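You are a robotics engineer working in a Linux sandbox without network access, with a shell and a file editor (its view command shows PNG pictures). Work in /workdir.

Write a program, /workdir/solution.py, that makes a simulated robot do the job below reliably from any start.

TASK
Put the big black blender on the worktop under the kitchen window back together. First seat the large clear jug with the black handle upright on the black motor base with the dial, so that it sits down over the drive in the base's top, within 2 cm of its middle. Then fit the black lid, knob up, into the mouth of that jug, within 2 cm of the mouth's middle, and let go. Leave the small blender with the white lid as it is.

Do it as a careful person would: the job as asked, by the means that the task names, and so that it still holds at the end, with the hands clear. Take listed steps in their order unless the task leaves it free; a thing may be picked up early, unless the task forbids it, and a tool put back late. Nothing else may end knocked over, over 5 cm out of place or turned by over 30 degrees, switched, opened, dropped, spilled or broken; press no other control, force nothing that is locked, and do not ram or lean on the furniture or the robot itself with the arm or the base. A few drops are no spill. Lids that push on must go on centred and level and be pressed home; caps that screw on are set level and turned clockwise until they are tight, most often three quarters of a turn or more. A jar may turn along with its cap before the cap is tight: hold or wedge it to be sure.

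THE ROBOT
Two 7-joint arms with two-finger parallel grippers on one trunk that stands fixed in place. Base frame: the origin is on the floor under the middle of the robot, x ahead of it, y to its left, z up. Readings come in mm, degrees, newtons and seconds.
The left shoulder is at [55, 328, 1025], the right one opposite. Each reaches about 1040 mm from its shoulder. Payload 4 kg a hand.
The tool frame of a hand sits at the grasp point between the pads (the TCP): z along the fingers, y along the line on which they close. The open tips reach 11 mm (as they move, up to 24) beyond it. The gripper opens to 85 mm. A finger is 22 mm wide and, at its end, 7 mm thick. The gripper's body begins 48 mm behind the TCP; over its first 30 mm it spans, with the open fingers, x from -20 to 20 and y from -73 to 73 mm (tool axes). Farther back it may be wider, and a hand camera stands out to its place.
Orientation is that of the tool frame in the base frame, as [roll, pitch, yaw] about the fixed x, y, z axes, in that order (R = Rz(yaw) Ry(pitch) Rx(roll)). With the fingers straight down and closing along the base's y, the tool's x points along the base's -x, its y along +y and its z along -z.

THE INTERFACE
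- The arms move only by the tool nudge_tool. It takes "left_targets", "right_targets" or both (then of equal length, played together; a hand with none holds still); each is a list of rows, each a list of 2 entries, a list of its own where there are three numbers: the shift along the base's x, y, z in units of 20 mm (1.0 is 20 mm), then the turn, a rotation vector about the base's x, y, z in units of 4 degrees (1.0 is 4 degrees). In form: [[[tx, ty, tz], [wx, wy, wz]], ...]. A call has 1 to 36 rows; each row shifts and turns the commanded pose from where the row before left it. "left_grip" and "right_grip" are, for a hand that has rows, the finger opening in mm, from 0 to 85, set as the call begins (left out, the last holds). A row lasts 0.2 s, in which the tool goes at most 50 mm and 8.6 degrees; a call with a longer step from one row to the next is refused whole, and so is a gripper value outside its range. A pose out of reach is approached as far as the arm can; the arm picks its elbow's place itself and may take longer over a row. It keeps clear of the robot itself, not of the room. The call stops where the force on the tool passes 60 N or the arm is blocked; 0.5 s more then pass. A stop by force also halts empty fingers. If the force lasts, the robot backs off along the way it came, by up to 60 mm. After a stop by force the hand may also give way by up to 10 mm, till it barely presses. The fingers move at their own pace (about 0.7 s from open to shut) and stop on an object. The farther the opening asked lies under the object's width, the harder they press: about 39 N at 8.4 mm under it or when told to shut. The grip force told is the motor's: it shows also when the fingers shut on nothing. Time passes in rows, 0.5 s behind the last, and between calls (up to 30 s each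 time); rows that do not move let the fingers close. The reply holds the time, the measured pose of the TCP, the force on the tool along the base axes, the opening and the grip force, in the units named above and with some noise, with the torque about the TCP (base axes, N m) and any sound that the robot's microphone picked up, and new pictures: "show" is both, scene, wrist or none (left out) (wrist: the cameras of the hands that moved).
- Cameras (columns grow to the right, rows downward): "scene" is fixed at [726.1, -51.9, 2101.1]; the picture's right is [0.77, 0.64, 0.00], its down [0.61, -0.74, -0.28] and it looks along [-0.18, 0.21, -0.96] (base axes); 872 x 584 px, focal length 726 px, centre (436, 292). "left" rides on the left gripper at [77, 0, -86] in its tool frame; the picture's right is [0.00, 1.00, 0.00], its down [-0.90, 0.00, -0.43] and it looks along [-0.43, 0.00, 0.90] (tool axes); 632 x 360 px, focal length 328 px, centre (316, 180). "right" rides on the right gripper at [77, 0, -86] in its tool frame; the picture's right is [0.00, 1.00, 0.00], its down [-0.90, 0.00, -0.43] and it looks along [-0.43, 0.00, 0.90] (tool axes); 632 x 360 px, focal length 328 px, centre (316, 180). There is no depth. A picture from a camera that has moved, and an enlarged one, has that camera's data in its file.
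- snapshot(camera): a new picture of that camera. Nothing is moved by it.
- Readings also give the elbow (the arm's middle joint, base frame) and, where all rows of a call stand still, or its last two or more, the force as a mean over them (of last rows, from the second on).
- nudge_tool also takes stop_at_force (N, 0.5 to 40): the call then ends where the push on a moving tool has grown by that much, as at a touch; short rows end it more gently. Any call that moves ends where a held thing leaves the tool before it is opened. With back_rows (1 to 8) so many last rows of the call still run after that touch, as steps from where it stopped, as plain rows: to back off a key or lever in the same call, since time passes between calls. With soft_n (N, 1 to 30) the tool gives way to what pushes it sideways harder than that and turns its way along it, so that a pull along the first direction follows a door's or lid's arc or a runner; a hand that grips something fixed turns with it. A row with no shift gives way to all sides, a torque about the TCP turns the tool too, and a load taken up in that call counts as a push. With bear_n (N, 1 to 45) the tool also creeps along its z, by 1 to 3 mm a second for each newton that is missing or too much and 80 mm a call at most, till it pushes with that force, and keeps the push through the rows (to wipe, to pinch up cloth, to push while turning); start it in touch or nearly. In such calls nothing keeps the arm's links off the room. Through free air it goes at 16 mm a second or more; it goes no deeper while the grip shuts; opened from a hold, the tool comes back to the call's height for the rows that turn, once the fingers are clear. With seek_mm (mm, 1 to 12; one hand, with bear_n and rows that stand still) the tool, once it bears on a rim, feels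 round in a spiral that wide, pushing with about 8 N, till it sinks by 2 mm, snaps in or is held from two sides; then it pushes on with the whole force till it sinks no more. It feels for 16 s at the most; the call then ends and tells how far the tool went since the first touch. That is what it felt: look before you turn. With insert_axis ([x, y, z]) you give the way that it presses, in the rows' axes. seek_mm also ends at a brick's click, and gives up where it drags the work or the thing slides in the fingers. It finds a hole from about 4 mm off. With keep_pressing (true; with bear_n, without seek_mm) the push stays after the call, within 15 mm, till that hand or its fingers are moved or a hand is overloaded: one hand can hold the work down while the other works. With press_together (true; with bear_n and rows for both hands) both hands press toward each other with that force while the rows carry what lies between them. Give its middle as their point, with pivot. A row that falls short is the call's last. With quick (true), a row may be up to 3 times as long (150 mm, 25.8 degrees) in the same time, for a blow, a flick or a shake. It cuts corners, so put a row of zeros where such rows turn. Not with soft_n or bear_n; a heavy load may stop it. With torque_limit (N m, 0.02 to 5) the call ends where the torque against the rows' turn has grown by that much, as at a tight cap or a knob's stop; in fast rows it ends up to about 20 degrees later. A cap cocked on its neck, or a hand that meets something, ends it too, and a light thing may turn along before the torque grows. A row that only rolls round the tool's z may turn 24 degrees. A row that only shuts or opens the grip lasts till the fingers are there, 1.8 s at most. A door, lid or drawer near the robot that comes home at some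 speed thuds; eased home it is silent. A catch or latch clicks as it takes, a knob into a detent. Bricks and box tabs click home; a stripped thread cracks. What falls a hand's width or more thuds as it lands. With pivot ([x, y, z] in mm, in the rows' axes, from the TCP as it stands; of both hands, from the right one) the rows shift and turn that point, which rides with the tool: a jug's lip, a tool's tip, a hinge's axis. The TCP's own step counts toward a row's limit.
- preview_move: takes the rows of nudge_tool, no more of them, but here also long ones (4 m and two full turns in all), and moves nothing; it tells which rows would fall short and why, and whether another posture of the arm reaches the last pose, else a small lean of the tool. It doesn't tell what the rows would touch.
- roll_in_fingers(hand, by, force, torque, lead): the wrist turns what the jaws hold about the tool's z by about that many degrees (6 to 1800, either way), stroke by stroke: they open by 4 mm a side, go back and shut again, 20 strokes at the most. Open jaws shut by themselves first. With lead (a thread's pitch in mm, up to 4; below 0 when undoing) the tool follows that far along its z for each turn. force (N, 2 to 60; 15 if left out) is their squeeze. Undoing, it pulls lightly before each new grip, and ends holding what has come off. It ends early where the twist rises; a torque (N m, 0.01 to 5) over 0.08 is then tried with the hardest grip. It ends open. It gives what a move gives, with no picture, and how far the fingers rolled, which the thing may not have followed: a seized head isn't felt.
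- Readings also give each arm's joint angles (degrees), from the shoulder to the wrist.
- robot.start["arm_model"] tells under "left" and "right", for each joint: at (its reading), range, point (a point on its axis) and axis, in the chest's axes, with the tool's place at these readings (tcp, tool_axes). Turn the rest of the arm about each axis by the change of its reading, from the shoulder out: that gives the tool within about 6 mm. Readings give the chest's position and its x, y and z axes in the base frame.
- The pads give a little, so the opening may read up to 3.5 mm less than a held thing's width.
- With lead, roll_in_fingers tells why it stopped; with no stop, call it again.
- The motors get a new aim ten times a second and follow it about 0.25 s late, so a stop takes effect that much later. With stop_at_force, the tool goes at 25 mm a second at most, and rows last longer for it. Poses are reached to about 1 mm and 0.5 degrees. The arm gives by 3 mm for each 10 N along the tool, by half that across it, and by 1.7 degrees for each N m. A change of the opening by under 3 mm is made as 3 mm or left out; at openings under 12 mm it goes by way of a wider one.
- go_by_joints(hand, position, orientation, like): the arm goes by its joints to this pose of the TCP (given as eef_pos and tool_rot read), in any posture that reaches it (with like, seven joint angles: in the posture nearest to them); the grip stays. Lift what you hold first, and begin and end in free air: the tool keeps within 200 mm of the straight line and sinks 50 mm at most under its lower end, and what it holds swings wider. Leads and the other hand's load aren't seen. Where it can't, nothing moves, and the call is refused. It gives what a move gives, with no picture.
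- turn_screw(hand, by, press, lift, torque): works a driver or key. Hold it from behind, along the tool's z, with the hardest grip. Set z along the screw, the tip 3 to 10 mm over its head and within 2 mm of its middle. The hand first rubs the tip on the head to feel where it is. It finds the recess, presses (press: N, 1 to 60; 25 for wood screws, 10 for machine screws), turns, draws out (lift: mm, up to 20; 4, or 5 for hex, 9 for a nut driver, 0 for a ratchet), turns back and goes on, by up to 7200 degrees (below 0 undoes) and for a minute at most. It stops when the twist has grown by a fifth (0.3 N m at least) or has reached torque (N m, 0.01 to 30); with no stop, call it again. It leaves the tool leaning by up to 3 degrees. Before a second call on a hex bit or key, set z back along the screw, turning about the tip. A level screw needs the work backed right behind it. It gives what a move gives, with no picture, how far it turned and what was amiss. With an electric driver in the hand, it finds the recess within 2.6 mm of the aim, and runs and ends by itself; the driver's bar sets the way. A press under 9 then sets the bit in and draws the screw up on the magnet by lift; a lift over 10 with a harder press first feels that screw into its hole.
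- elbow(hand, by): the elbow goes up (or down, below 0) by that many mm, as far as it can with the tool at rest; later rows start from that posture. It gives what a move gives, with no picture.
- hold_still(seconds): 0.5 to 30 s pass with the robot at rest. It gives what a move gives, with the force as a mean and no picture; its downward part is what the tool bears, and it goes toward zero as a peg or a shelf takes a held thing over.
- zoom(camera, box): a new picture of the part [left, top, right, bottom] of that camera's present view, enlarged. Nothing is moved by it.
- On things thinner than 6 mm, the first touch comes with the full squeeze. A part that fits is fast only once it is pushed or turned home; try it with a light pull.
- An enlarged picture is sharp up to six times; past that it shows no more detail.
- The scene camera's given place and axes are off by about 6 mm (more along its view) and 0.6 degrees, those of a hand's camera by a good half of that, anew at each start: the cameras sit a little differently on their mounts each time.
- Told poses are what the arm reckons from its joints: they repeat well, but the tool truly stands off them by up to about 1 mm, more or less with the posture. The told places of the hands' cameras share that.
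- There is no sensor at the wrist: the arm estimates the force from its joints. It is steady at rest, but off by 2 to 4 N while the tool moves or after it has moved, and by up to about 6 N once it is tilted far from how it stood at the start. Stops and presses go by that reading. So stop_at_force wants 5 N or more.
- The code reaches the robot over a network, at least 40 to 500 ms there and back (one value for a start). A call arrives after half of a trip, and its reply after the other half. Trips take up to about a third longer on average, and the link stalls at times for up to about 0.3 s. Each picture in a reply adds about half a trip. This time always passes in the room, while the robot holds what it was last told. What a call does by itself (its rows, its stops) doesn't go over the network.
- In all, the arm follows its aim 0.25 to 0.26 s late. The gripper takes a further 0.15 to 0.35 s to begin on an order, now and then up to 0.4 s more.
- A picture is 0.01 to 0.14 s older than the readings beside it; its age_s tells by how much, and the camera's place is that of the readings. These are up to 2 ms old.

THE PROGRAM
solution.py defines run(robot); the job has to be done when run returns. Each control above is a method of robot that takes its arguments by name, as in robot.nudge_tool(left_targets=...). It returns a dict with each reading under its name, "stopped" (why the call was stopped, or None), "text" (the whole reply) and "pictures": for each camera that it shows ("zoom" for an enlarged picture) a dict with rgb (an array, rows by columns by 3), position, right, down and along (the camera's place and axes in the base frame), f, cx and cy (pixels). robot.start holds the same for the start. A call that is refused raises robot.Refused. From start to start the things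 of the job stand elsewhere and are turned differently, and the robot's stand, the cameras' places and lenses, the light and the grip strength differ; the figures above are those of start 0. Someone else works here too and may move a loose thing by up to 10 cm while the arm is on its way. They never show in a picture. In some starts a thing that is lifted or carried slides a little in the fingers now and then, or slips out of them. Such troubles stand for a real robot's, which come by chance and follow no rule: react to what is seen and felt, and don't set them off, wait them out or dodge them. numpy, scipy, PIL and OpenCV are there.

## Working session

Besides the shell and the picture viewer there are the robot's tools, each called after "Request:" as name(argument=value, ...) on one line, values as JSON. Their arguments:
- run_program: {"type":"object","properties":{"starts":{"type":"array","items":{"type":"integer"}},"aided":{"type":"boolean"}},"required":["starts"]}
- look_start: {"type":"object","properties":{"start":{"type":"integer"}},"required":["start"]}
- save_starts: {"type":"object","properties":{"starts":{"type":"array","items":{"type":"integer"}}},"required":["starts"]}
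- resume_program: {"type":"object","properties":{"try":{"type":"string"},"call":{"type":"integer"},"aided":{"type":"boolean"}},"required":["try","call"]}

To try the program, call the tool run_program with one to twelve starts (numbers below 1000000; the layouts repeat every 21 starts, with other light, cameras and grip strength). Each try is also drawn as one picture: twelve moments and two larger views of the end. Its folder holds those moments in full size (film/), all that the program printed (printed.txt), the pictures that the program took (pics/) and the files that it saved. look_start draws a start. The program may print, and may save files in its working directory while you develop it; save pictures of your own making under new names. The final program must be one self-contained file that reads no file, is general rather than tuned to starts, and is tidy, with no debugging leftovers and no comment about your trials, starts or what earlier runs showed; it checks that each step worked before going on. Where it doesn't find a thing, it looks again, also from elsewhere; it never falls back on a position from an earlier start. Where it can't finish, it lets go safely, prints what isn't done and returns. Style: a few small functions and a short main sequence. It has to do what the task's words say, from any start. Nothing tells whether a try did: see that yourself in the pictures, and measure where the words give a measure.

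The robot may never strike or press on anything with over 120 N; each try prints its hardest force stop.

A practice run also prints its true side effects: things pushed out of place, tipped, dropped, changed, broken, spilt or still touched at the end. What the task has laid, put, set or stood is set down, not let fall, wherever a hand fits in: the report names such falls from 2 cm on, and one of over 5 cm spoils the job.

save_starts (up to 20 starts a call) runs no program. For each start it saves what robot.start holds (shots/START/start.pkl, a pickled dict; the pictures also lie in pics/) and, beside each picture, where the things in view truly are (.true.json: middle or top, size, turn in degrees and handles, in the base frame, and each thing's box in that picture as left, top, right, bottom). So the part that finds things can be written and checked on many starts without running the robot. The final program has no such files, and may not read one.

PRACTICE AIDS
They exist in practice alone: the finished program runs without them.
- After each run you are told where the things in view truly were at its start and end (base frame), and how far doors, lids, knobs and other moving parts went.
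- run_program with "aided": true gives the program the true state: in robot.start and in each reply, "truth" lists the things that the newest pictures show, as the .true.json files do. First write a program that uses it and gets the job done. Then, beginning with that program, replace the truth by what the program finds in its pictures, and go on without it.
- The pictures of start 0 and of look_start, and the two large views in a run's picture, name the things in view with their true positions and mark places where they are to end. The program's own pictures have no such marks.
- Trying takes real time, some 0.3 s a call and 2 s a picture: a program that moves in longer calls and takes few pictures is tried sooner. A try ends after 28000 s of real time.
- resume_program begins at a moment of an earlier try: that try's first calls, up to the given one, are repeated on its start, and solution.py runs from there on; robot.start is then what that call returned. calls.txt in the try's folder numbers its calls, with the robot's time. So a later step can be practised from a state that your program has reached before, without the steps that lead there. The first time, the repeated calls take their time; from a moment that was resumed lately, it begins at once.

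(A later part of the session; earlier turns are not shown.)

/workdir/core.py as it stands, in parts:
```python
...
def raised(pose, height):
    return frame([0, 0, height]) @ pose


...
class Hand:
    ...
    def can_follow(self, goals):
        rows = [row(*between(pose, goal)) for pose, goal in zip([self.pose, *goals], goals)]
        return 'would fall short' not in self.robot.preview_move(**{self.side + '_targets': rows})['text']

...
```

```bash
cd /workdir && cat core.py
```

```text
"""Put the big blender together: the jug onto its motor base, then the lid into the jug.

The left hand does the work; the right hand's camera watches the jug's foot while it is seated.
Things are found by fitting the outlines of their black parts to the hand cameras' pictures.
Lengths are in mm, angles in degrees, and poses are 4 x 4 matrices in the robot's base frame.
"""
from collections import namedtuple
from contextlib import suppress

import cv2
import numpy as np
from numpy.linalg import inv, norm
from scipy.spatial.transform import Rotation

SAME = np.eye(4)


class Setback(Exception):
    """A step did not work."""


# ---------------------------------------------------------------- geometry

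def frame(position=(0, 0, 0), yaw=0, pitch=0, roll=0):
    pose = np.eye(4)
    pose[:3, :3] = Rotation.from_euler('xyz', [roll, pitch, yaw], degrees=True).as_matrix()
    pose[:3, 3] = position
    return pose


def pointing(position, azimuth, down):
    """Tool pose with the camera on top and the fingers pointing `down` degrees below level."""
    return frame(position, azimuth, down - 90, 180)


def apply(pose, points):
    return points @ pose[:3, :3].T + pose[:3, 3]


def raised(pose, height):
    return frame([0, 0, height]) @ pose


def backed(tool, distance):
    return tool @ frame([0, 0, -distance])


def yaw_of(pose):
    return np.degrees(np.arctan2(pose[1, 0], pose[0, 0]))


def between(pose, goal):
    """The shift and the turn, as a rotation vector, from a pose to a goal."""
    return goal[:3, 3] - pose[:3, 3], Rotation.from_matrix(goal[:3, :3] @ pose[:3, :3].T).as_rotvec(degrees=True)


def offset(pose, goal):
    """How far a pose is from its goal: sideways, in height and in tilt."""
    rest = inv(goal) @ pose
    return norm(rest[:2, 3]), rest[2, 3], np.degrees(np.arccos(min(rest[2, 2], 1)))


def sits(pose, seat):
    sideways, height, tilt = offset(pose, seat)
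    return sideways < 10 and abs(height) < 3 and tilt < 2.2


def grid(*axes):
    return np.stack(np.meshgrid(*axes, indexing='ij'), -1).reshape(-1, len(axes))


# ---------------------------------------------------------------- shapes: each part is a stack of rings

def loft(profile, power=4):
    """Rounded squares, given as (half width, height)."""
    angles = np.arange(32) * np.pi / 16
    ring = np.c_[np.cos(angles), np.sin(angles)]
    ring /= norm(ring, power, axis=1)[:, None]
    return np.array([np.c_[ring * half, np.full(32, z)] for half, z in profile])


def tube(path, radius):
    """A round bar along a path of (x, z)."""
    path = np.insert(np.array(path, float), 1, 0, axis=1)
    legs = np.diff(path, axis=0)
    legs /= norm(legs, axis=1)[:, None]
    across = np.cross(np.r_[legs[:1], legs[:-1] + legs[1:], legs[-1:]], [0, 1, 0])
    across /= norm(across, axis=1)[:, None]
    angles = np.arange(12)[:, None] * np.pi / 6
    return path[:, None] + radius * (np.cos(angles) * [0, 1, 0] + np.sin(angles) * across[:, None])


def block(pose, x, y, height):
    """A box with these half widths; with no height it is a flat patch."""
    ring = np.array([[x, y], [-x, y], [-x, -y], [x, -y]])
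    return apply(pose, np.array([np.c_[ring * k, np.full(4, z)] for k, z in ((1, 0), (1, height), (0, height))]))


# Origins: the middle of the base's top, of the jug's foot (x towards the handle) and of the lid's underside.
Thing = namedtuple('Thing', 'name parts height yaws')
WORKTOP, SEAT = 925, 1080
BODY = loft([(86.2, -156.8), (82.9, -91), (80.5, -60), (79.1, -36.8), (69.2, 0.2), (0, 0.2)], 4.77)
LUGS = [block(frame(yaw=yaw) @ frame([63.5, 0, 0]), 4.5, 11.3, 6.5) for yaw in (0, 90, 180, 270)]
HANDLE = tube([(66.2, 216.4), (100.3, 209), (107.4, 202.6), (109.6, 194.7),
               (104.2, 88.2), (102.9, 84.6), (99.2, 79.6), (58.4, 58.4)], 9.25)
COLLAR = loft([(54.2, 0), (55.6, 15.8)])
BASE = Thing('motor base', [BODY, *LUGS], SEAT, (-15, 0, 15))
JUG = Thing('jug', [HANDLE, COLLAR], WORKTOP, range(-130, -49, 8))
LID = Thing('lid', [loft([(0, 6.7), (69.3, 6.7), (69.5, 16.5), (0, 16.5)])], WORKTOP, range(0, 90, 10))
TOP_BAR, MOUTH = frame([88, 0, 211.7]), frame([0, 0, 227], 90)
PAD_STRIPS = [block(frame([11, y, -9.2], pitch=90), 17.25, 2.6, 0) for y in (-46.86, 46.86)]
STANDING, MEASURED = (8, 8, 0.3, 0.1, 0.1, 6), (0.4, 0.4, 0.3, 0.1, 0.1, 0.2)


# ---------------------------------------------------------------- seeing

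class View:
    """A picture, the pose of its camera, and which of its pixels are free of known things in the way."""

    def __init__(self, picture, mount=SAME):
        self.grey = cv2.GaussianBlur(np.float32(picture['rgb'].max(2)), (0, 0), 0.7)
        self.free = np.pad(np.ones(np.subtract(self.grey.shape, 8), np.uint8), 4)
        self.pose = np.r_[np.transpose([picture[k] for k in ('right', 'down', 'along', 'position')]), SAME[3:]] @ mount
        self.f, self.centre = picture['f'], np.array([picture['cx'], picture['cy']]) - 0.5

    def project(self, points, pose=SAME):
        seen = apply(inv(self.pose) @ pose, points)
        return self.centre + self.f * seen[..., :2] / np.maximum(seen[..., 2:], 1)

    def hide(self, corners, pose):
        cv2.fillConvexPoly(self.free, cv2.convexHull(np.int32(self.project(np.array(corners), pose))), 0)


def sample(image, pixels):
    return cv2.remap(image, np.float32(pixels).reshape(len(pixels), -1, 2), None,
                     cv2.INTER_LINEAR).reshape(pixels.shape[:-1])


def contour(part, eye):
    """The directed edges that bound the faces of a part which are turned to the eye."""
    onward = np.roll(part, -1, 1)
    normals = np.cross(onward[1:] - part[:-1], part[1:] - onward[:-1])
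    front = np.int8(np.sum(normals * (eye - part[:-1]), 2) > 1e-6)
    rings = np.diff(front, axis=0, prepend=0, append=0), part, onward
    seams = np.roll(front, 1, 1) - front, part[:-1], part[1:]
    return np.concatenate([np.stack([a[side == k], b[side == k]][::k], 1)
                           for k in (1, -1) for side, a, b in (rings, seams)])


def outline(view, parts, pose, spacing):
    """Points on the parts' outline, so many pixels apart, and the outward direction in the picture at each."""
    edges = np.concatenate([contour(part, (inv(pose) @ view.pose)[:3, 3]) for part in parts])
    steps = np.diff(view.project(edges, pose), axis=1)[:, 0]
    lengths = norm(steps, axis=1).clip(1e-6, 700)
    along = np.linspace(0, lengths.sum(), int(lengths.sum() / spacing) + 3)[1:-1]
    i = np.searchsorted(lengths.cumsum(), along)
    rest = ((lengths.cumsum()[i] - along) / lengths[i])[:, None]
    return edges[i, 0] * rest + edges[i, 1] * (1 - rest), steps[i, ::-1] * [-1, 1] / lengths[i, None]


def best_shift(view, parts, pose, reach, dark=1):
    """Shift the pose, within reach along x, y and z, to where its outline has the most contrast."""
    step = 3 * norm(apply(pose, parts[0]).mean((0, 1)) - view.pose[:3, 3]) / view.f
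    shifts = grid(*[step * np.arange(-n, n + 1) for n in np.ceil(np.divide(reach, step)).clip(0, 15)])
    points, outward = outline(view, parts, pose, 7)
    pixels = view.project(apply(pose, points) + shifts[:, None])
    light, shade = (sample(view.grey, pixels + 2.5 * k * outward) for k in (dark, -dark))
    scores = np.mean(((light - shade) / (light + shade + 10)).clip(-0.1, 0.3) * sample(view.free, pixels), 1)
    return frame(shifts[scores.argmax()]) @ pose, scores.max()


def find_edges(view, pixels, outward, span):
    """The distance from each pixel to the best dark-to-light edge across it, and that edge's strength."""
    across = np.arange(-span - 3, span + 3.1, 0.5)
    grey = sample(view.grey, pixels[:, None] + across[:, None] * outward[:, None])
    strength = (grey[:, 8:-4] - grey[:, 4:-8]) / (grey[:, :-12] + 15) * np.exp(-0.5 * (across[6:-6] / span) ** 2)
    near = strength.argmax(1)[:, None] + np.arange(3, 10)
    weight = (np.take_along_axis(grey, near + 1, 1) - np.take_along_axis(grey, near - 1, 1)).clip(1e-3) ** 2
    return np.average(across[near], 1, weight), strength.max(1)


def fit(view, parts, start, slack, dark=1):
    """Fit the outline to the picture's edges; slack is the doubt in x, y, z, roll, pitch and yaw.

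    Returns the pose and its support: the share of the outline in view that lies on an edge.
    """
    def moved(change):
        return start @ frame(change[:3], *change[:2:-1])

    change, prior = np.zeros(6), np.diag(1 / np.square(slack))
    for span in (10, 8, 6, 6, 4, 4, 3, 2, 2):
        points, outward = outline(view, parts, moved(change), 4)
        pixels = view.project(points, moved(change))
        free = sample(view.free, pixels) > 0
        if free.sum() < 30:
            return start, 0
        points, pixels, outward = points[free], pixels[free], dark * outward[free]
        miss, strength = find_edges(view, pixels, outward, span)
        slopes = 100 * np.stack([np.sum((view.project(points, moved(change + little)) - pixels) * outward, 1)
                                 for little in np.eye(6) / 100], 1)
        step = np.zeros(6)
        for scale in (1, 0.6, 0.4, 0.3):
            weighted = slopes.T * (strength / 0.25).clip(0, 1) / (1 + ((miss - slopes @ step) / scale / span) ** 2) ** 2
            step = np.linalg.solve(weighted @ slopes + prior, weighted @ miss - prior @ change)
        change += step
    return moved(change), np.mean((np.abs(miss - slopes @ step) < 1.2) & (strength > 0.06))


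def best(candidates):
    """Of pairs (pose, score), the one with the highest score."""
    return max(candidates, key=lambda candidate: candidate[1])


def locate(view, thing, guesses, reach, slack):
    """The thing's pose near one of the guesses; a later guess has to fit clearly better than an earlier one."""
    fits = [fit(view, thing.parts, start, slack)
            for guess in guesses for start in (guess, best_shift(view, thing.parts, guess, reach)[0])]
    pose, support = best((pose, support - 0.02 * rank) for rank, (pose, support) in enumerate(fits))
    if support < 0.5:
        raise Setback(f'the {thing.name} is not where it was expected')
    return pose


def search(view, thing, xs, ys):
    """The thing's most likely pose, standing anywhere between these limits, and its support."""
    tiles = grid(np.arange(xs[0] + 35, xs[1], 70), np.arange(ys[0] + 35, ys[1], 70), [thing.height])
    leads = [best(best_shift(view, thing.parts, frame(tile, yaw), (35, 35, 0)) for yaw in thing.yaws) for tile in tiles]
    leads.sort(key=lambda lead: -lead[1])
    fits = [fit(view, thing.parts, pose, STANDING) for pose, _ in leads[:5]]
    return best((pose, support * min(1, best_shift(view, thing.parts, pose, (0, 0, 0))[1] / 0.15))
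                for pose, support in fits)


# ---------------------------------------------------------------- the hands

def row(shift, turn):
    return [(shift / 20).tolist(), (turn / 4).tolist()]


class Hand:
    STILL = [[[0, 0, 0], [0, 0, 0]]]

    def __init__(self, robot, side):
        self.robot, self.side, self.reply, self.mount = robot, side, robot.start, SAME

    @property
    def pose(self):
        return frame(self.reply[self.side + '_eef_pos'], *self.reply[self.side + '_tool_rot'][::-1])

    @property
    def width(self):
        return self.reply[self.side + '_grip_width']

    def play(self, rows, **options):
        """Run rows; False if they were stopped."""
        for i in range(0, len(rows), 36):
            self.reply = self.robot.nudge_tool(**{self.side + '_targets': rows[i:i + 36]}, **options)
            if self.reply['stopped']:
                return False
        return True

    def reach(self, goal, held=SAME, step=24, **options):
        """Take the tool, or what it holds, straight towards a pose; False if something stopped it."""
        start = self.pose @ held
        shift, turn = between(start, goal)
        count = int(max(norm(shift), 4 * norm(turn)) / step) + 1
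        lever = self.pose[:3, 3] - start[:3, 3]
        path = [shift * k + Rotation.from_rotvec(turn * k, degrees=True).apply(lever)
                for k in np.linspace(0, 1, count + 1)]
        return self.play([row(part, turn / count) for part in np.diff(path, axis=0)], **options)

    def can_follow(self, goals):
        rows = [row(*between(pose, goal)) for pose, goal in zip([self.pose, *goals], goals)]
        return 'would fall short' not in self.robot.preview_move(**{self.side + '_targets': rows})['text']

    def feel(self, goal, held=SAME, force=7):
        """The same, slowly and only until something is touched."""
        return self.reach(goal, held, 3, stop_at_force=force)

    def move(self, goal, held=SAME):
        """Get to a pose by a way that has to be free; on a short way the hand feels ahead."""
        go = self.feel if norm((self.pose @ held - goal)[:3, 3]) < 50 else self.reach
        if not go(goal, held):
            raise Setback(f'the {self.side} hand {self.reply["stopped"]}')
        if norm((self.pose @ held - goal)[:3, 3]) > 12:
            raise Setback(f'the {self.side} hand cannot get there')

    def swing(self, goal, posture):
        try:
            self.reply = self.robot.go_by_joints(
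                hand=self.side, position=goal[:3, 3].tolist(), like=posture,
                orientation=Rotation.from_matrix(goal[:3, :3]).as_euler('xyz', degrees=True).tolist())
        except self.robot.Refused:
            self.move(goal)

    def raise_elbow(self):
        with suppress(self.robot.Refused):
            self.reply = self.robot.elbow(hand=self.side, by=200)

    def grip(self, width):
        self.play(self.STILL * 5, **{self.side + '_grip': width})

    def look(self):
        self.play(self.STILL, show='wrist')
        view = View(self.reply['pictures'][self.side], self.mount)
        gap, tip = self.width / 2, 24 - 13 * (self.width / 85) ** 2
        finger = 12, [(gap - 1, tip), (gap + 9, tip), (gap + 18, tip - 38), (gap - 1, -55)]
        links = 20, [(gap + 2, tip - 45), (gap + 38, tip - 51), (0, -62), (gap / 2 + 55, -62)]
        for side in (1, -1):
            for half, corners in (finger, links):
                view.hide([(x, side * y, z) for x in (-half, half) for y, z in corners], self.pose)
        return view

    def calibrate(self):
        """Learn how the camera sits on its mount from the light strips on the open pads; True if they were clear."""
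        self.grip(85)
        self.play(self.STILL, show='wrist')
        view = View(self.reply['pictures'][self.side])
        strips = [apply(inv(view.pose) @ self.pose, strip) for strip in PAD_STRIPS]
        guess, _ = best_shift(view, strips, view.pose, (12, 12, 12), dark=-1)
        pose, support = fit(view, strips, guess, (3, 3, 3, 0.3, 0.3, 0.3), dark=-1)
        if support > 0.6:
            self.mount = inv(pose) @ view.pose
        return support > 0.6


class Load:
    """What the fingers shut on for a `with` block. If that fails, it is taken back the way it came and set down."""

    def __init__(self, hand, pose):
        self.hand, self.opening, self.trail = hand, hand.width, []
        self.pose = pose

    def __enter__(self):
        self.hand.grip(0)
        return self

    def __exit__(self, failure, *_):
        if failure and self.gripped:
            for goal in reversed(self.trail):
                if not self.hand.reach(goal, self.held, 15):
                    break
            self.set_down()
        if failure:
            self.let_go()

    @property
    def gripped(self):
        return 12 < self.hand.width < self.opening - 6

    @property
    def pose(self):
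        return self.hand.pose @ self.held

    @pose.setter
    def pose(self, seen):
        self.held = inv(self.hand.pose) @ seen

    def lift(self, base):
        """Up a little, and out from under the dials and handles of what stands in a row with the base."""
        self.hand.reach(raised(self.hand.pose, 20), step=7)
        self.carry(drawn_back(self.pose, base))

    def carry(self, goal):
        if not self.gripped:
            raise Setback('the fingers hold nothing')
        self.hand.move(goal, self.held)
        self.trail.append(goal)

    def set_down(self):
        self.hand.feel(raised(self.hand.pose, WORKTOP - 20 - self.pose[2, 3]))

    def let_go(self):
        self.hand.grip(self.opening)
        self.hand.reach(backed(self.hand.pose, 65), step=6)


SHOULDER, NEAR, FAR = np.array([60, 330, 1025]), 268, 720
ELBOW_UP = [0, -30, 0, 105, 0, 50, 0]
PARKED, MIDWAY = pointing([280, -480, 1280], 0, 25), pointing([330, 50, 1150], 35, 10)
LOOKOUTS = [pointing([330, 380, 1330], 0, 32), pointing([340, 130, 1320], -8, 40), pointing([330, 250, 1330], 15, 45),
            pointing([360, 0, 1320], -20, 40), pointing([320, 470, 1320], -15, 42)]


def wrist_of(tool):
    return backed(tool, 310)[:3, 3]


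def stretch(tool):
    """How far the left wrist is from its shoulder; the arm can do NEAR to FAR."""
    return norm(wrist_of(tool) - SHOULDER)


def drawn_back(pose, base):
    return frame([min(0, base[0, 3] - 220 - pose[0, 3]), 0, 0]) @ pose


def get_ready(left, right):
    for hand, station in ((left, LOOKOUTS[0]), (right, PARKED)):
        calibrated = hand.calibrate()
        hand.move(frame([270 - hand.pose[0, 3], 0, 1260 - hand.pose[2, 3]]) @ hand.pose)
        hand.swing(station, ELBOW_UP)
        if not calibrated and not hand.calibrate():
            print(f'The {hand.side} camera is used as it was told, without calibration.')


def find(left, thing, first, xs):
    """Look for a thing from one lookout after the other, until it is seen plainly or twice in one place."""
    leads = []
    for lookout in np.roll(LOOKOUTS, -first, 0):
        left.move(lookout)
        pose, support = search(left.look(), thing, xs, (-230, 680))
        if support > 0.55 or support > 0.35 and any(offset(pose, lead)[0] < 8 for lead in leads):
            return pose
        leads.append(pose)
    raise Setback(f'the {thing.name} is not to be seen')


def close_in(hand, opening, thing, pose, stages):
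    """Go through tool poses given in the thing's frame: measure it from the first two, then see that it stays put."""
    hand.grip(opening)
    for count, stage in enumerate(stages):
        hand.move(pose @ stage)
        reach, slack = ((10, 10, 0), STANDING) if count < 2 else ((0, 0, 0), MEASURED)
        pose = locate(hand.look(), thing, [pose], reach, slack)
    return pose


def park(right):
    if right.pose[0, 3] > 320:
        right.reach(backed(right.pose, 45), step=10)
    if right.pose[1, 3] > MIDWAY[1, 3]:
        right.reach(MIDWAY)
    right.reach(PARKED)


def withdraw(left):
    """Leave whatever is between the open fingers and return to the first lookout."""
    if left.pose[0, 3] > 380 or left.pose[2, 3] < 1250:
        left.reach(backed(left.pose, 45), step=10)
        left.reach(raised(left.pose, max(0, 1300 - left.pose[2, 3])))
    left.reach(LOOKOUTS[0], left_grip=85)
    left.swing(LOOKOUTS[0], ELBOW_UP)


# ---------------------------------------------------------------- the jug

def handle_grasp(down):
    """One finger through the handle's loop and one above it, so that its top bar cannot fall out."""
    return TOP_BAR @ frame(pitch=12.3) @ frame(roll=-down) @ frame(yaw=5, roll=-90) @ frame([0, 0, 4])


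def plan_handle(hand, jug, way):
    """Stages to the flattest grasp from which the arm can take the jug along a way, with room to spare; or None."""
    jug = frame([-12, 0, 0]) @ jug
    for down in range(0, 41, 4):
        stages = [raised(backed(handle_grasp(down + max(0, far - 45) / 5), far), max(0, far - 105))
                  for far in (160, 132, 105, 75, 48, 22, 0)]
        if hand.can_follow([jug @ stage for stage in stages] + [pose @ stages[-1] for pose in (raised(jug, 200), *way)]):
            return stages
    return None


def shift_jug(left, right, jug, base):
    """Stand the jug in front of the robot, with either hand, so that one grasp serves both to lift and to seat it."""
    withdraw(left)
    spot = frame([base[0, 3] - 260, -20, WORKTOP + 20], -90)
    for hand in (left, right):
        if stages := plan_handle(hand, jug, [raised(spot, 180), spot]):
            with Load(hand, close_in(hand, 36, JUG, jug, stages)) as load:
                load.lift(base)
                for goal in (raised(load.pose, 180), raised(spot, 180), raised(spot, 15)):
                    load.carry(goal)
                load.set_down()
                load.let_go()
            return
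    raise Setback('neither hand can reach the jug')


def watch_jug(right, load):
    """See with the right camera where the jug is; it may have sagged and swung about the bar in the fingers."""
    guesses = [load.pose @ TOP_BAR @ frame(yaw=-12 * sag, pitch=-7 * sag) @ inv(TOP_BAR) for sag in (0, 0.5, 1)]
    load.pose = locate(right.look(), JUG, guesses, (20, 20, 10), (6, 6, 6, 3, 3, 4))
    return load.pose


def centre_jug(right, load, goal):
    for _ in range(4):
        load.hand.move(goal, load.held)
        sideways, _, tilt = offset(watch_jug(right, load), goal)
        if sideways < 1.2 and tilt < 1.5:
            break


def seat_jug(right, load, base):
    """Bring the foot down between the lugs of the base and let go once it sits there. Returns the jug's pose."""
    seat = base @ frame(yaw=-90)
    for shift in ((25, -35, 18), (0, 0, 16)):
        watch_jug(right, load)
        load.carry(frame(shift) @ seat)
    watch_jug(right, load)
    for x, y in ((0, 0), (3, 0), (0, -3), (0, 3), (-3, 0)):
        centre_jug(right, load, frame([x, y, 14]) @ seat)
        load.hand.feel(raised(load.hand.pose, -26))
        if sits(watch_jug(right, load), seat):
            load.hand.grip(load.opening)
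            if sits(jug := watch_jug(right, load), seat):
                load.let_go()
                load.pose = jug
                return watch_jug(right, load)
            load.hand.grip(0)
        load.hand.reach(raised(load.hand.pose, 14 - offset(load.pose, seat)[1]), step=5)
    raise Setback('the jug does not sit down on the base')


def place_jug(left, right):
    """Carry the jug over the small blender, beside the wall cabinet, and seat it. Returns its pose there."""
    base = find(left, BASE, 0, (590, 930))
    x, y, _ = base[:3, 3]
    jug = find(left, JUG, 1, (330, x - 130))
    lane = [frame([x + ahead, y - 40, SEAT + 150], -90) for ahead in (-240, 35)]
    stages = plan_handle(left, jug, lane)
    if stages is None:
        shift_jug(left, right, jug, base)
        raise Setback('the jug had to be shifted first')
    with Load(left, close_in(left, 36, JUG, jug, stages)) as load:
        load.lift(base)
        load.carry(raised(load.pose, 180))
        for goal in lane:
            load.carry(goal)
            left.raise_elbow()
        load.carry(raised(load.pose, -112))
        try:
            right.grip(0)
            right.move(MIDWAY)
            right.move(pointing([x - 240, y - 90, SEAT + 80], 30, -8) @ frame([-77, 0, 86]))
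            base = locate(right.look(), BASE, [base], (20, 20, 3), (5, 5, 2, 0.15, 0.15, 3))
            jug = seat_jug(right, load, base)
        finally:
            park(right)
    if not sits(jug, base):
        raise Setback('the jug did not stay in its seat')
    return frame([*jug[:2, 3], SEAT], yaw_of(jug))


# ---------------------------------------------------------------- the lid

DIPPED = frame(pitch=2.5, roll=-5)


def knob_grasp(azimuth, down):
    """The pads on the knob, with their tips just clear of the lid's plate."""
    height = 19.5 + 21 * np.sin(np.radians(down)) + 11 * np.cos(np.radians(down))
    return frame(yaw=azimuth) @ pointing([-3, 0, height], 0, down)


def plan_lid(lid, mouth):
    """The square lid's pose, by one of its four sides, and a grasp that the arm can do both here and at the mouth."""
    plans = [(None, -np.inf)]
    for down, azimuth, quarter in grid(range(16, 41, 4), range(32, 61, 2), range(0, 360, 90)):
        side, grasp = lid @ frame(yaw=quarter), knob_grasp(azimuth, down)
        heading = yaw_of(side @ frame(yaw=azimuth))
        room = min(FAR - stretch(raised(mouth, 12) @ DIPPED @ grasp), FAR - 90 - stretch(side @ grasp),
                   stretch(drawn_back(side, mouth) @ grasp) - NEAR, mouth[0, 3] - 222 - wrist_of(side @ grasp)[0],
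                   3 * (heading + 15), 3 * (100 - heading), 20)
        if room > 0:
            plans.append(((side, grasp), room - abs(down - 30) / 5 - abs(azimuth - 42) / 5))
    return best(plans)[0]


def reach_knob(left, lid, grasp):
    """Bring the fingers down round the knob. Returns the lid's pose."""
    stages = [raised(backed(grasp, far), height) for far, height in ((50, 130), (25, 70), (0, 28), (0, 0))]
    return close_in(left, 60, LID, lid, stages)


def watch_lid(load):
    """See how the lid lies in the fingers; it may have drooped between the pads."""
    in_hand = LID._replace(parts=[apply(load.held, part) for part in LID.parts])
    guesses = [load.hand.pose @ frame(pitch=droop) for droop in (0, -10)]
    load.pose = locate(load.hand.look(), in_hand, guesses, (0, 0, 0), (4, 1, 4, 2, 5, 2)) @ load.held


def turn_lid(left, lid, mouth):
    """Turn the lid on the worktop, so that one grasp serves both to lift and to fit it."""
    turn = (25 + yaw_of(mouth) - yaw_of(lid) + 45) % 90 - 45
    with Load(left, reach_knob(left, lid, knob_grasp(65 - turn / 2 - yaw_of(lid), 55))) as load:
        load.lift(mouth)
        load.carry(load.pose @ frame(yaw=turn))
        load.set_down()
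        load.let_go()


def press_home(load, mouth):
    """Slide the plug's far corner into the mouth, under the cabinet, then level the lid, press it down and let go."""
    for goal in (frame([-3, -8, 11]) @ DIPPED, frame([2, 2, 9]) @ DIPPED, frame([1.5, 1.5, 5])):
        load.hand.feel(mouth @ goal, load.held)
    load.hand.feel(raised(mouth, -6), load.held, 9)
    load.let_go()


def fetch_lid(left, mouth):
    """Take the lid from the worktop, past the wall cabinet, into the mouth."""
    lid = find(left, LID, 0, (330, mouth[0, 3] - 110))
    plan = plan_lid(lid, mouth)
    if plan is None:
        turn_lid(left, lid, mouth)
        raise Setback('the lid had to be turned first')
    with Load(left, reach_knob(left, *plan)) as load:
        load.lift(mouth)
        watch_lid(load)
        for goal in (raised(load.pose, 130), mouth @ frame([-230, -45, -170]), mouth @ frame([-230, -45, 28]),
                     mouth @ frame([-4, -40, 28]), mouth @ frame([-4, -38, 24]), mouth @ frame([-4, -36, 13]) @ DIPPED):
            load.carry(goal)
            watch_lid(load)
        press_home(load, mouth)


def refit_lid(left, lid, mouth):
    """Take hold of a lid that has caught on the rim and fit it again, a little towards its low side."""
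    grasp = knob_grasp(40, 22)
    left.grip(60)
    for distance in (90, 45, 0):
        left.move(backed(lid @ grasp, distance))
    with Load(left, lid) as load:
        press_home(load, frame(60 * lid[:3, 2] * [1, 1, 0]) @ mouth)


def look_at_mouth(left, jug):
    """The poses of the jug's mouth, told by its handle, and of the lid on it; None if no lid is there."""
    left.move(jug @ MOUTH @ pointing([-150, -110, 63], 36, 22))
    view = left.look()
    view.hide(grid((-170, 200), (40, 200), (30, 60)), jug @ MOUTH)
    mouth = locate(view, JUG._replace(parts=[HANDLE]), [jug], (0, 0, 0), (3, 0.2, 0.3, 0.1, 0.1, 3)) @ MOUTH
    lid, contrast = best_shift(view, LID.parts, mouth @ frame([0, -12, 4]), (20, 30, 6))
    return mouth, locate(view, LID, [lid], (0, 0, 0), (4, 4, 4, 3, 3, 3)) if contrast > 0.12 else None


def place_lid(left, jug):
    mouth, lid = look_at_mouth(left, jug)
    if lid is None:
        fetch_lid(left, mouth)
    elif not sits(lid, mouth):
        refit_lid(left, lid, mouth)
    mouth, lid = look_at_mouth(left, jug)
    if lid is None or not sits(lid, mouth):
        raise Setback('the lid does not sit in the mouth')


# ---------------------------------------------------------------- the job

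def persist(left, right, step, tries):
    """Repeat a step until it works, and take the hands away after each try."""
    for remaining in reversed(range(tries)):
        try:
            return step()
        except Setback as setback:
            if not remaining:
                raise
            print(f'Trying again: {setback}.')
        finally:
            withdraw(left)
            park(right)


def run(robot):
    left, right = Hand(robot, 'left'), Hand(robot, 'right')
    undone = 'the jug is not on its base and the lid is not on the jug'
    try:
        get_ready(left, right)
        jug = persist(left, right, lambda: place_jug(left, right), 6)
        undone = 'the lid is not on the jug'
        persist(left, right, lambda: place_lid(left, jug), 12)
        print('The jug is seated on its base and the lid is in its mouth.')
    except (Setback, robot.Refused) as setback:
        print(f'Not done: {undone} ({setback}).')
```

```bash
cd /workdir && cat dev.py && cat sm.py && ls && diff core_v2c.py core.py
```

```text
# ======== development wrapper: logs only ========
import builtins, pickle, sys
np.set_printoptions(precision=1, suppress=True, linewidth=200)
_OUT = open('out.txt', 'w'); _LOG = []; _KNOWN = {}; _STATE = {}
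def _p(*a): builtins.print(*a, file=_OUT, flush=True)
def print(*a): builtins.print(*a); _p('##', *a)
def _six(T): return np.r_[T[:3, 3], Rotation.from_matrix(T[:3, :3]).as_euler('xyz', degrees=True)]
def _callers():
    f = sys._getframe(2)
    while f:
        n = f.f_code.co_name
        if (n == '__exit__' or not n.startswith(('_', '<'))) and n not in ('move', 'feel', 'reach', 'play', 'grip', 'carry', 'swing'): return n
        f = f.f_back
def _true(name):
    K = _KNOWN
    if name == 'jug':
        j = K['blender jug']; m = K['jug blender jug mouth']['top']
        src = np.array([[0, 0, 227], [108, 0, 141], [27.5, 0, 117.5]]); dst = np.array([m, j['handles'][0], j['centre']])
        if j['tilt'] <= 0: return frame([m[0], m[1], m[2] - 227], j['yaw'])
        R, _ = Rotation.align_vectors(dst - dst.mean(0), src - src.mean(0)); T = np.eye(4); T[:3, :3] = R.as_matrix(); T[:3, 3] = dst.mean(0) - R.apply(src.mean(0)); return T
    if name == 'lid': l = K['blender lid']; return frame(np.array(l['centre']) - [0, 0, 21], l['yaw'])
    b = K['jug blender base']; return frame(b['top'], b['yaw'])
def _err(name, T):
    try: G = _true(name)
    except KeyError: return str(_six(T))
    t = _KNOWN['blender lid']['tilt'] if name == 'lid' else _KNOWN['blender jug']['tilt'] if name == 'jug' else 0
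    c = np.array([0, 0, 21. if name == 'lid' else 0])
    return 'true %s y%.0f t%d err %s y%.1f t%.1f' % (np.round(G[:3, 3]).astype(int), yaw_of(G), t, apply(T, c) - apply(G, c), (yaw_of(T) - yaw_of(G) + 45) % 90 - 45, offset(T, SAME)[2])
def _m(self, ok):
    r = self.reply
    _p('m %.0f' % r['clock'], self.side[0], _callers(), np.round(self.pose[:3, 3]).astype(int), np.round(r[self.side + '_joint angles']).astype(int), 'E', np.round(r[self.side + '_elbow']).astype(int), 'F', np.round(r[self.side + '_force']).astype(int), 'w%.0f' % self.width, 'STOP ' + r['stopped'][:90] if not ok else '')
_play = Hand.play
def _play2(self, rows, **o):
    ok = _play(self, rows, **o); r = self.reply
    for t in r.get('truth') or []: _KNOWN[t['name']] = t
    if 'show' in o:
        c = dict(r['pictures'][self.side]); c['png'] = cv2.imencode('.png', c.pop('rgb'))[1]
        _LOG.append(dict(tag='look', cam=self.side, view=c, known=dict(_KNOWN), tool=self.pose, width=self.width, mount=self.mount, calls=[], clock=r['clock']))
    elif rows[0] != Hand.STILL[0] or not ok: _m(self, ok)
    for l in r['text'].split('\n'):
        if 'reach' in l or 'sound' in l or 'heard' in l: _p('!!', l[:160])
    return ok
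Hand.play = _play2
_swing = Hand.swing
def _swing2(self, goal, posture): _swing(self, goal, posture); _m(self, not self.reply['stopped'])
Hand.swing = _swing2
_elb = Hand.raise_elbow
def _elb2(self):
    before = self.reply; _elb(self); _p('elbow', 'refused' if self.reply is before else self.reply['text'].split('\n')[0][:150]); _m(self, not self.reply['stopped'])
Hand.raise_elbow = _elb2
_fit = fit
def fit(view, parts, start, slack, dark=1):
    r = _fit(view, parts, start, slack, dark); _STATE.setdefault('fits', []).append(r)
    if dark < 0: _p('calib', _six(inv(r[0]) @ view.pose), 'sup %.2f' % r[1]); _LOG[-1]['tag'] = 'calib'
    return r
_locate = locate
def locate(view, thing, guesses, reach, slack):
    f = sys._getframe(1); who = f.f_code.co_name; _STATE['fits'] = []
    held = f.f_locals['load'].held if who == 'watch_lid' else SAME
    try: return _locate(view, thing, guesses, reach, slack)
    finally:
        T, s = _STATE['fits'][int(np.argmax([s - 0.02 * k for k, (_, s) in enumerate(_STATE['fits'])]))]; _LOG[-1]['tag'] = who; _LOG[-1]['calls'].append((thing.name, guesses[0] @ held, reach, slack, T @ held, s))
        _p('see %d' % (len(_LOG) - 1), who, thing.name, 'sup %.2f' % s, _err(thing.name, T @ held), *(('slid', _six(inv(guesses[0]) @ T)) if who == 'watch_lid' else ()))
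_search = search
def search(view, thing, xs, ys):
    T, s = _search(view, thing, xs, ys); _LOG[-1]['tag'] = 'search'; _LOG[-1]['calls'].append((thing.name, None, xs, ys, T, s))
    _p('see %d search' % (len(_LOG) - 1), thing.name, 'sup %.2f' % s, _err(thing.name, T)); return T, s
_run = run
def run(robot):
    try: _run(robot)
    finally: pickle.dump(_LOG, open('log.pkl', 'wb'))
"""compact summary of dev runs"""
import sys,re,glob,numpy as np
from collections import defaultdict
for pat in sys.argv[1:]:
  for d in sorted(glob.glob(f'runs/{pat}*')):
    S=defaultdict(list); E=[]; notes=[]; Q=[]
    for l in open(d+'/out.txt'):
        m=re.match(r'see \d+ (\S+) (.*?) sup (\S+) true .*err \[(.*?)\] y(\S+)',l)
        if m: S[m[1][:9]+':'+m[2][:3]].append([float(m[3]),np.abs(np.array(m[4].split(),float)).max(),abs(float(m[5]))])
        m=re.match(r'm \d+ l (\S+) \[.*?\] \[(.*?)\] E \[(.*?)\] F \[(.*?)\]',l)
        if m: E.append((m[1],np.array(m[3].split(),int))); Q.append(np.array(m[2].split(),int))
        if l.startswith(('##','!!')) and 'is seated' not in l: notes.append(l.strip()[:110])
        if 'STOP' in l and not re.search('seat_jug|press_home|set_down',l): notes.append(re.sub(r'\s+',' ',re.sub(r'\] \[.*?\] E \[.*?\]',']',l))[:130])
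    print(d[5:],' '.join('%s %.2f/%.1f/%.1f'%(k,min(a[0] for a in v if a[1]<12 or k[0]=='w'),max(a[1] for a in v if a[1]<12 or k[0]=='w'),max(a[2] for a in v if a[1]<12 or k[0]=='w')) for k,v in S.items()))
    e=max(E,key=lambda e:e[1][1]); print('   elbow maxy',*e,'maxx',*max(E,key=lambda e:e[1][0]),'minz',*min(E,key=lambda e:e[1][2]),'|q|',np.abs(Q).max(0))
    for n in notes: print('   ',n)
aid.py
aid2.py
aid3.py
aidlib.py
ba.pkl
ba.py
cat.py
core.py
core_v1.py
core_v2a.py
core_v2b.py
core_v2c.py
dev.py
ex1.py
ex10.py
ex11.py
ex12.py
ex2.py
ex3.py
ex4.py
ex5.py
ex6.py
ex7.py
ex8.py
ex9.py
k2.py
kin.py
lib.py
lv.py
mont.py
out.txt
pics
pr.sh
rectv.py
runs
shapes.py
shots
sm.py
solution.py
start0
t1.py
t10.py
t11.py
t12.py
t13.py
t14.py
t15.py
t16.py
t17.py
t18.pkl
t18.py
t19.py
t2.py
t20.py
t21.py
t22.py
t23.py
t24.py
t25.py
t26.py
t27.py
t28.py
t3.py
t4.py
t5.py
t6.py
t7.py
t8.py
t9.py
tab.py
v
vis.py
vt.py
51a52,56
> def between(pose, goal):
>     """The shift and the turn, as a rotation vector, from a pose to a goal."""
>     return goal[:3, 3] - pose[:3, 3], Rotation.from_matrix(goal[:3, :3] @ pose[:3, :3].T).as_rotvec(degrees=True)
> 
> 
230a236,239
> def row(shift, turn):
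>     return [(shift / 20).tolist(), (turn / 4).tolist()]
> 
> 
256,257c265
<         shift = goal[:3, 3] - start[:3, 3]
<         turn = Rotation.from_matrix(goal[:3, :3] @ start[:3, :3].T).as_rotvec(degrees=True)
---
>         shift, turn = between(start, goal)
262c270,274
<         return self.play([[(d / 20).tolist(), (turn / count / 4).tolist()] for d in np.diff(path, axis=0)], **options)
---
>         return self.play([row(part, turn / count) for part in np.diff(path, axis=0)], **options)
> 
>     def can_follow(self, goals):
>         rows = [row(*between(pose, goal)) for pose, goal in zip([self.pose, *goals], goals)]
>         return 'would fall short' not in self.robot.preview_move(**{self.side + '_targets': rows})['text']
407c419
< def close_in(left, thing, pose, stages):
---
> def close_in(hand, opening, thing, pose, stages):
408a421
>     hand.grip(opening)
410c423
<         left.move(pose @ stage)
---
>         hand.move(pose @ stage)
412c425
<         pose = locate(left.look(), thing, [pose], reach, slack)
---
>         pose = locate(hand.look(), thing, [pose], reach, slack)
416a430,431
>     if right.pose[0, 3] > 320:
>         right.reach(backed(right.pose, 45), step=10)
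438,439c453,455
< def reach_handle(left, jug):
<     """Bring the fingers round the handle, as flat as the arm has room for. Returns the jug's pose."""
---
> def plan_handle(hand, jug, way):
>     """Stages to the flattest grasp from which the arm can take the jug along a way, with room to spare; or None."""
>     jug = frame([-12, 0, 0]) @ jug
443,446c459,477
<         if all(stretch(jug @ stage) > NEAR for stage in stages):
<             break
<     left.grip(36)
<     return close_in(left, JUG, jug, stages)
---
>         if hand.can_follow([jug @ stage for stage in stages] + [pose @ stages[-1] for pose in (raised(jug, 200), *way)]):
>             return stages
>     return None
> 
> 
> def shift_jug(left, right, jug, base):
>     """Stand the jug in front of the robot, with either hand, so that one grasp serves both to lift and to seat it."""
>     withdraw(left)
>     spot = frame([base[0, 3] - 260, -20, WORKTOP + 20], -90)
>     for hand in (left, right):
>         if stages := plan_handle(hand, jug, [raised(spot, 180), spot]):
>             with Load(hand, close_in(hand, 36, JUG, jug, stages)) as load:
>                 load.lift(base)
>                 for goal in (raised(load.pose, 180), raised(spot, 180), raised(spot, 15)):
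>                     load.carry(goal)
>                 load.set_down()
>                 load.let_go()
>             return
>     raise Setback('neither hand can reach the jug')
489c520,526
<     with Load(left, reach_handle(left, find(left, JUG, 1, (330, x - 130)))) as load:
---
>     jug = find(left, JUG, 1, (330, x - 130))
>     lane = [frame([x + ahead, y - 40, SEAT + 150], -90) for ahead in (-240, 35)]
>     stages = plan_handle(left, jug, lane)
>     if stages is None:
>         shift_jug(left, right, jug, base)
>         raise Setback('the jug had to be shifted first')
>     with Load(left, close_in(left, 36, JUG, jug, stages)) as load:
492,493c529,530
<         for ahead in (-240, 35):
<             load.carry(frame([x + ahead, y - 40, SEAT + 150], -90))
---
>         for goal in lane:
>             load.carry(goal)
536,538c573,574
<     left.grip(60)
<     return close_in(left, LID, lid, [raised(backed(grasp, 50), 130), raised(backed(grasp, 25), 70),
<                                      raised(grasp, 28), grasp])
---
>     stages = [raised(backed(grasp, far), height) for far, height in ((50, 130), (25, 70), (0, 28), (0, 0))]
>     return close_in(left, 60, LID, lid, stages)
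```

```bash
cd /workdir && python3 - <<'E'
s=open('core.py').read()
s=s.replace("""        return 'would fall short' not in self.robot.preview_move(**{self.side + '_targets': rows})['text']""","""        return 'every row is in reach' in self.robot.preview_move(**{self.side + '_targets': rows})['text']""")
s=s.replace("""        if hand.can_follow([jug @ stage for stage in stages] + [pose @ stages[-1] for pose in (raised(jug, 200), *way)]):
            return stages
""","""        carrying = [pose @ stages[-1] for pose in (raised(jug, 200), *way)]
        if hand.can_follow([jug @ stage for stage in stages] + carrying):
            return stages
""")
open('core.py','w').write(s)
E
awk 'length>120{print FILENAME": "FNR}' core.py; grep -rh "every row" runs/02[6-9]*/ runs/03*/ 2>/dev/null | cut -c1-300 | sort | uniq -c | sort -rn | head -5; ls runs | tail -5; cat core.py dev.py > solution.py
```

```text
      1 {'stopped': None, 'text': 'every row is in reach', 'every row is in reach': '', 'truth': [{'name': 'blender jug', 'centre': [454.0, 132.0, 1043.0], 'size': [191.0, 136.0, 235.0], 'yaw': -90.0, 'tilt': 0, 'foot_top_z': [925.0, 1160.0], 'handles': [[454.0, 51.0, 1066.0]]}, {'name': 'jug blender base',
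      1 620 400 -90 8 [[222, 221, 1417], [226, 235, 1338], [235, 247, 1266], [252, 260, 1219], [271, 271, 1182], [296, 274, 1175], [318, 277, 1172], [318, 277, 1192], [318, 277, 1372]] | every row is in reach
      1 620 400 -72 0 [[265, 110, 1360], [271, 126, 1283], [283, 142, 1212], [301, 161, 1168], [321, 178, 1134], [345, 189, 1131], [365, 197, 1131], [365, 197, 1151], [365, 197, 1331]] | every row is in reach
      1 620 400 -108 16 [[218, 331, 1468], [219, 345, 1390], [226, 356, 1317], [239, 365, 1269], [255, 372, 1229], [280, 369, 1219], [301, 365, 1213], [301, 365, 1233], [301, 365, 1413]] | every row is in reach
      1 620 40 -90 0 [[193, -126, 1360], [204, -113, 1283], [220, -101, 1212], [243, -89, 1168], [267, -79, 1134], [293, -76, 1131], [315, -74, 1131], [315, -74, 1151], [315, -74, 1331]] | every row is in reach
025_start26
025_start28
026_start7
027_start7
028_start7
```

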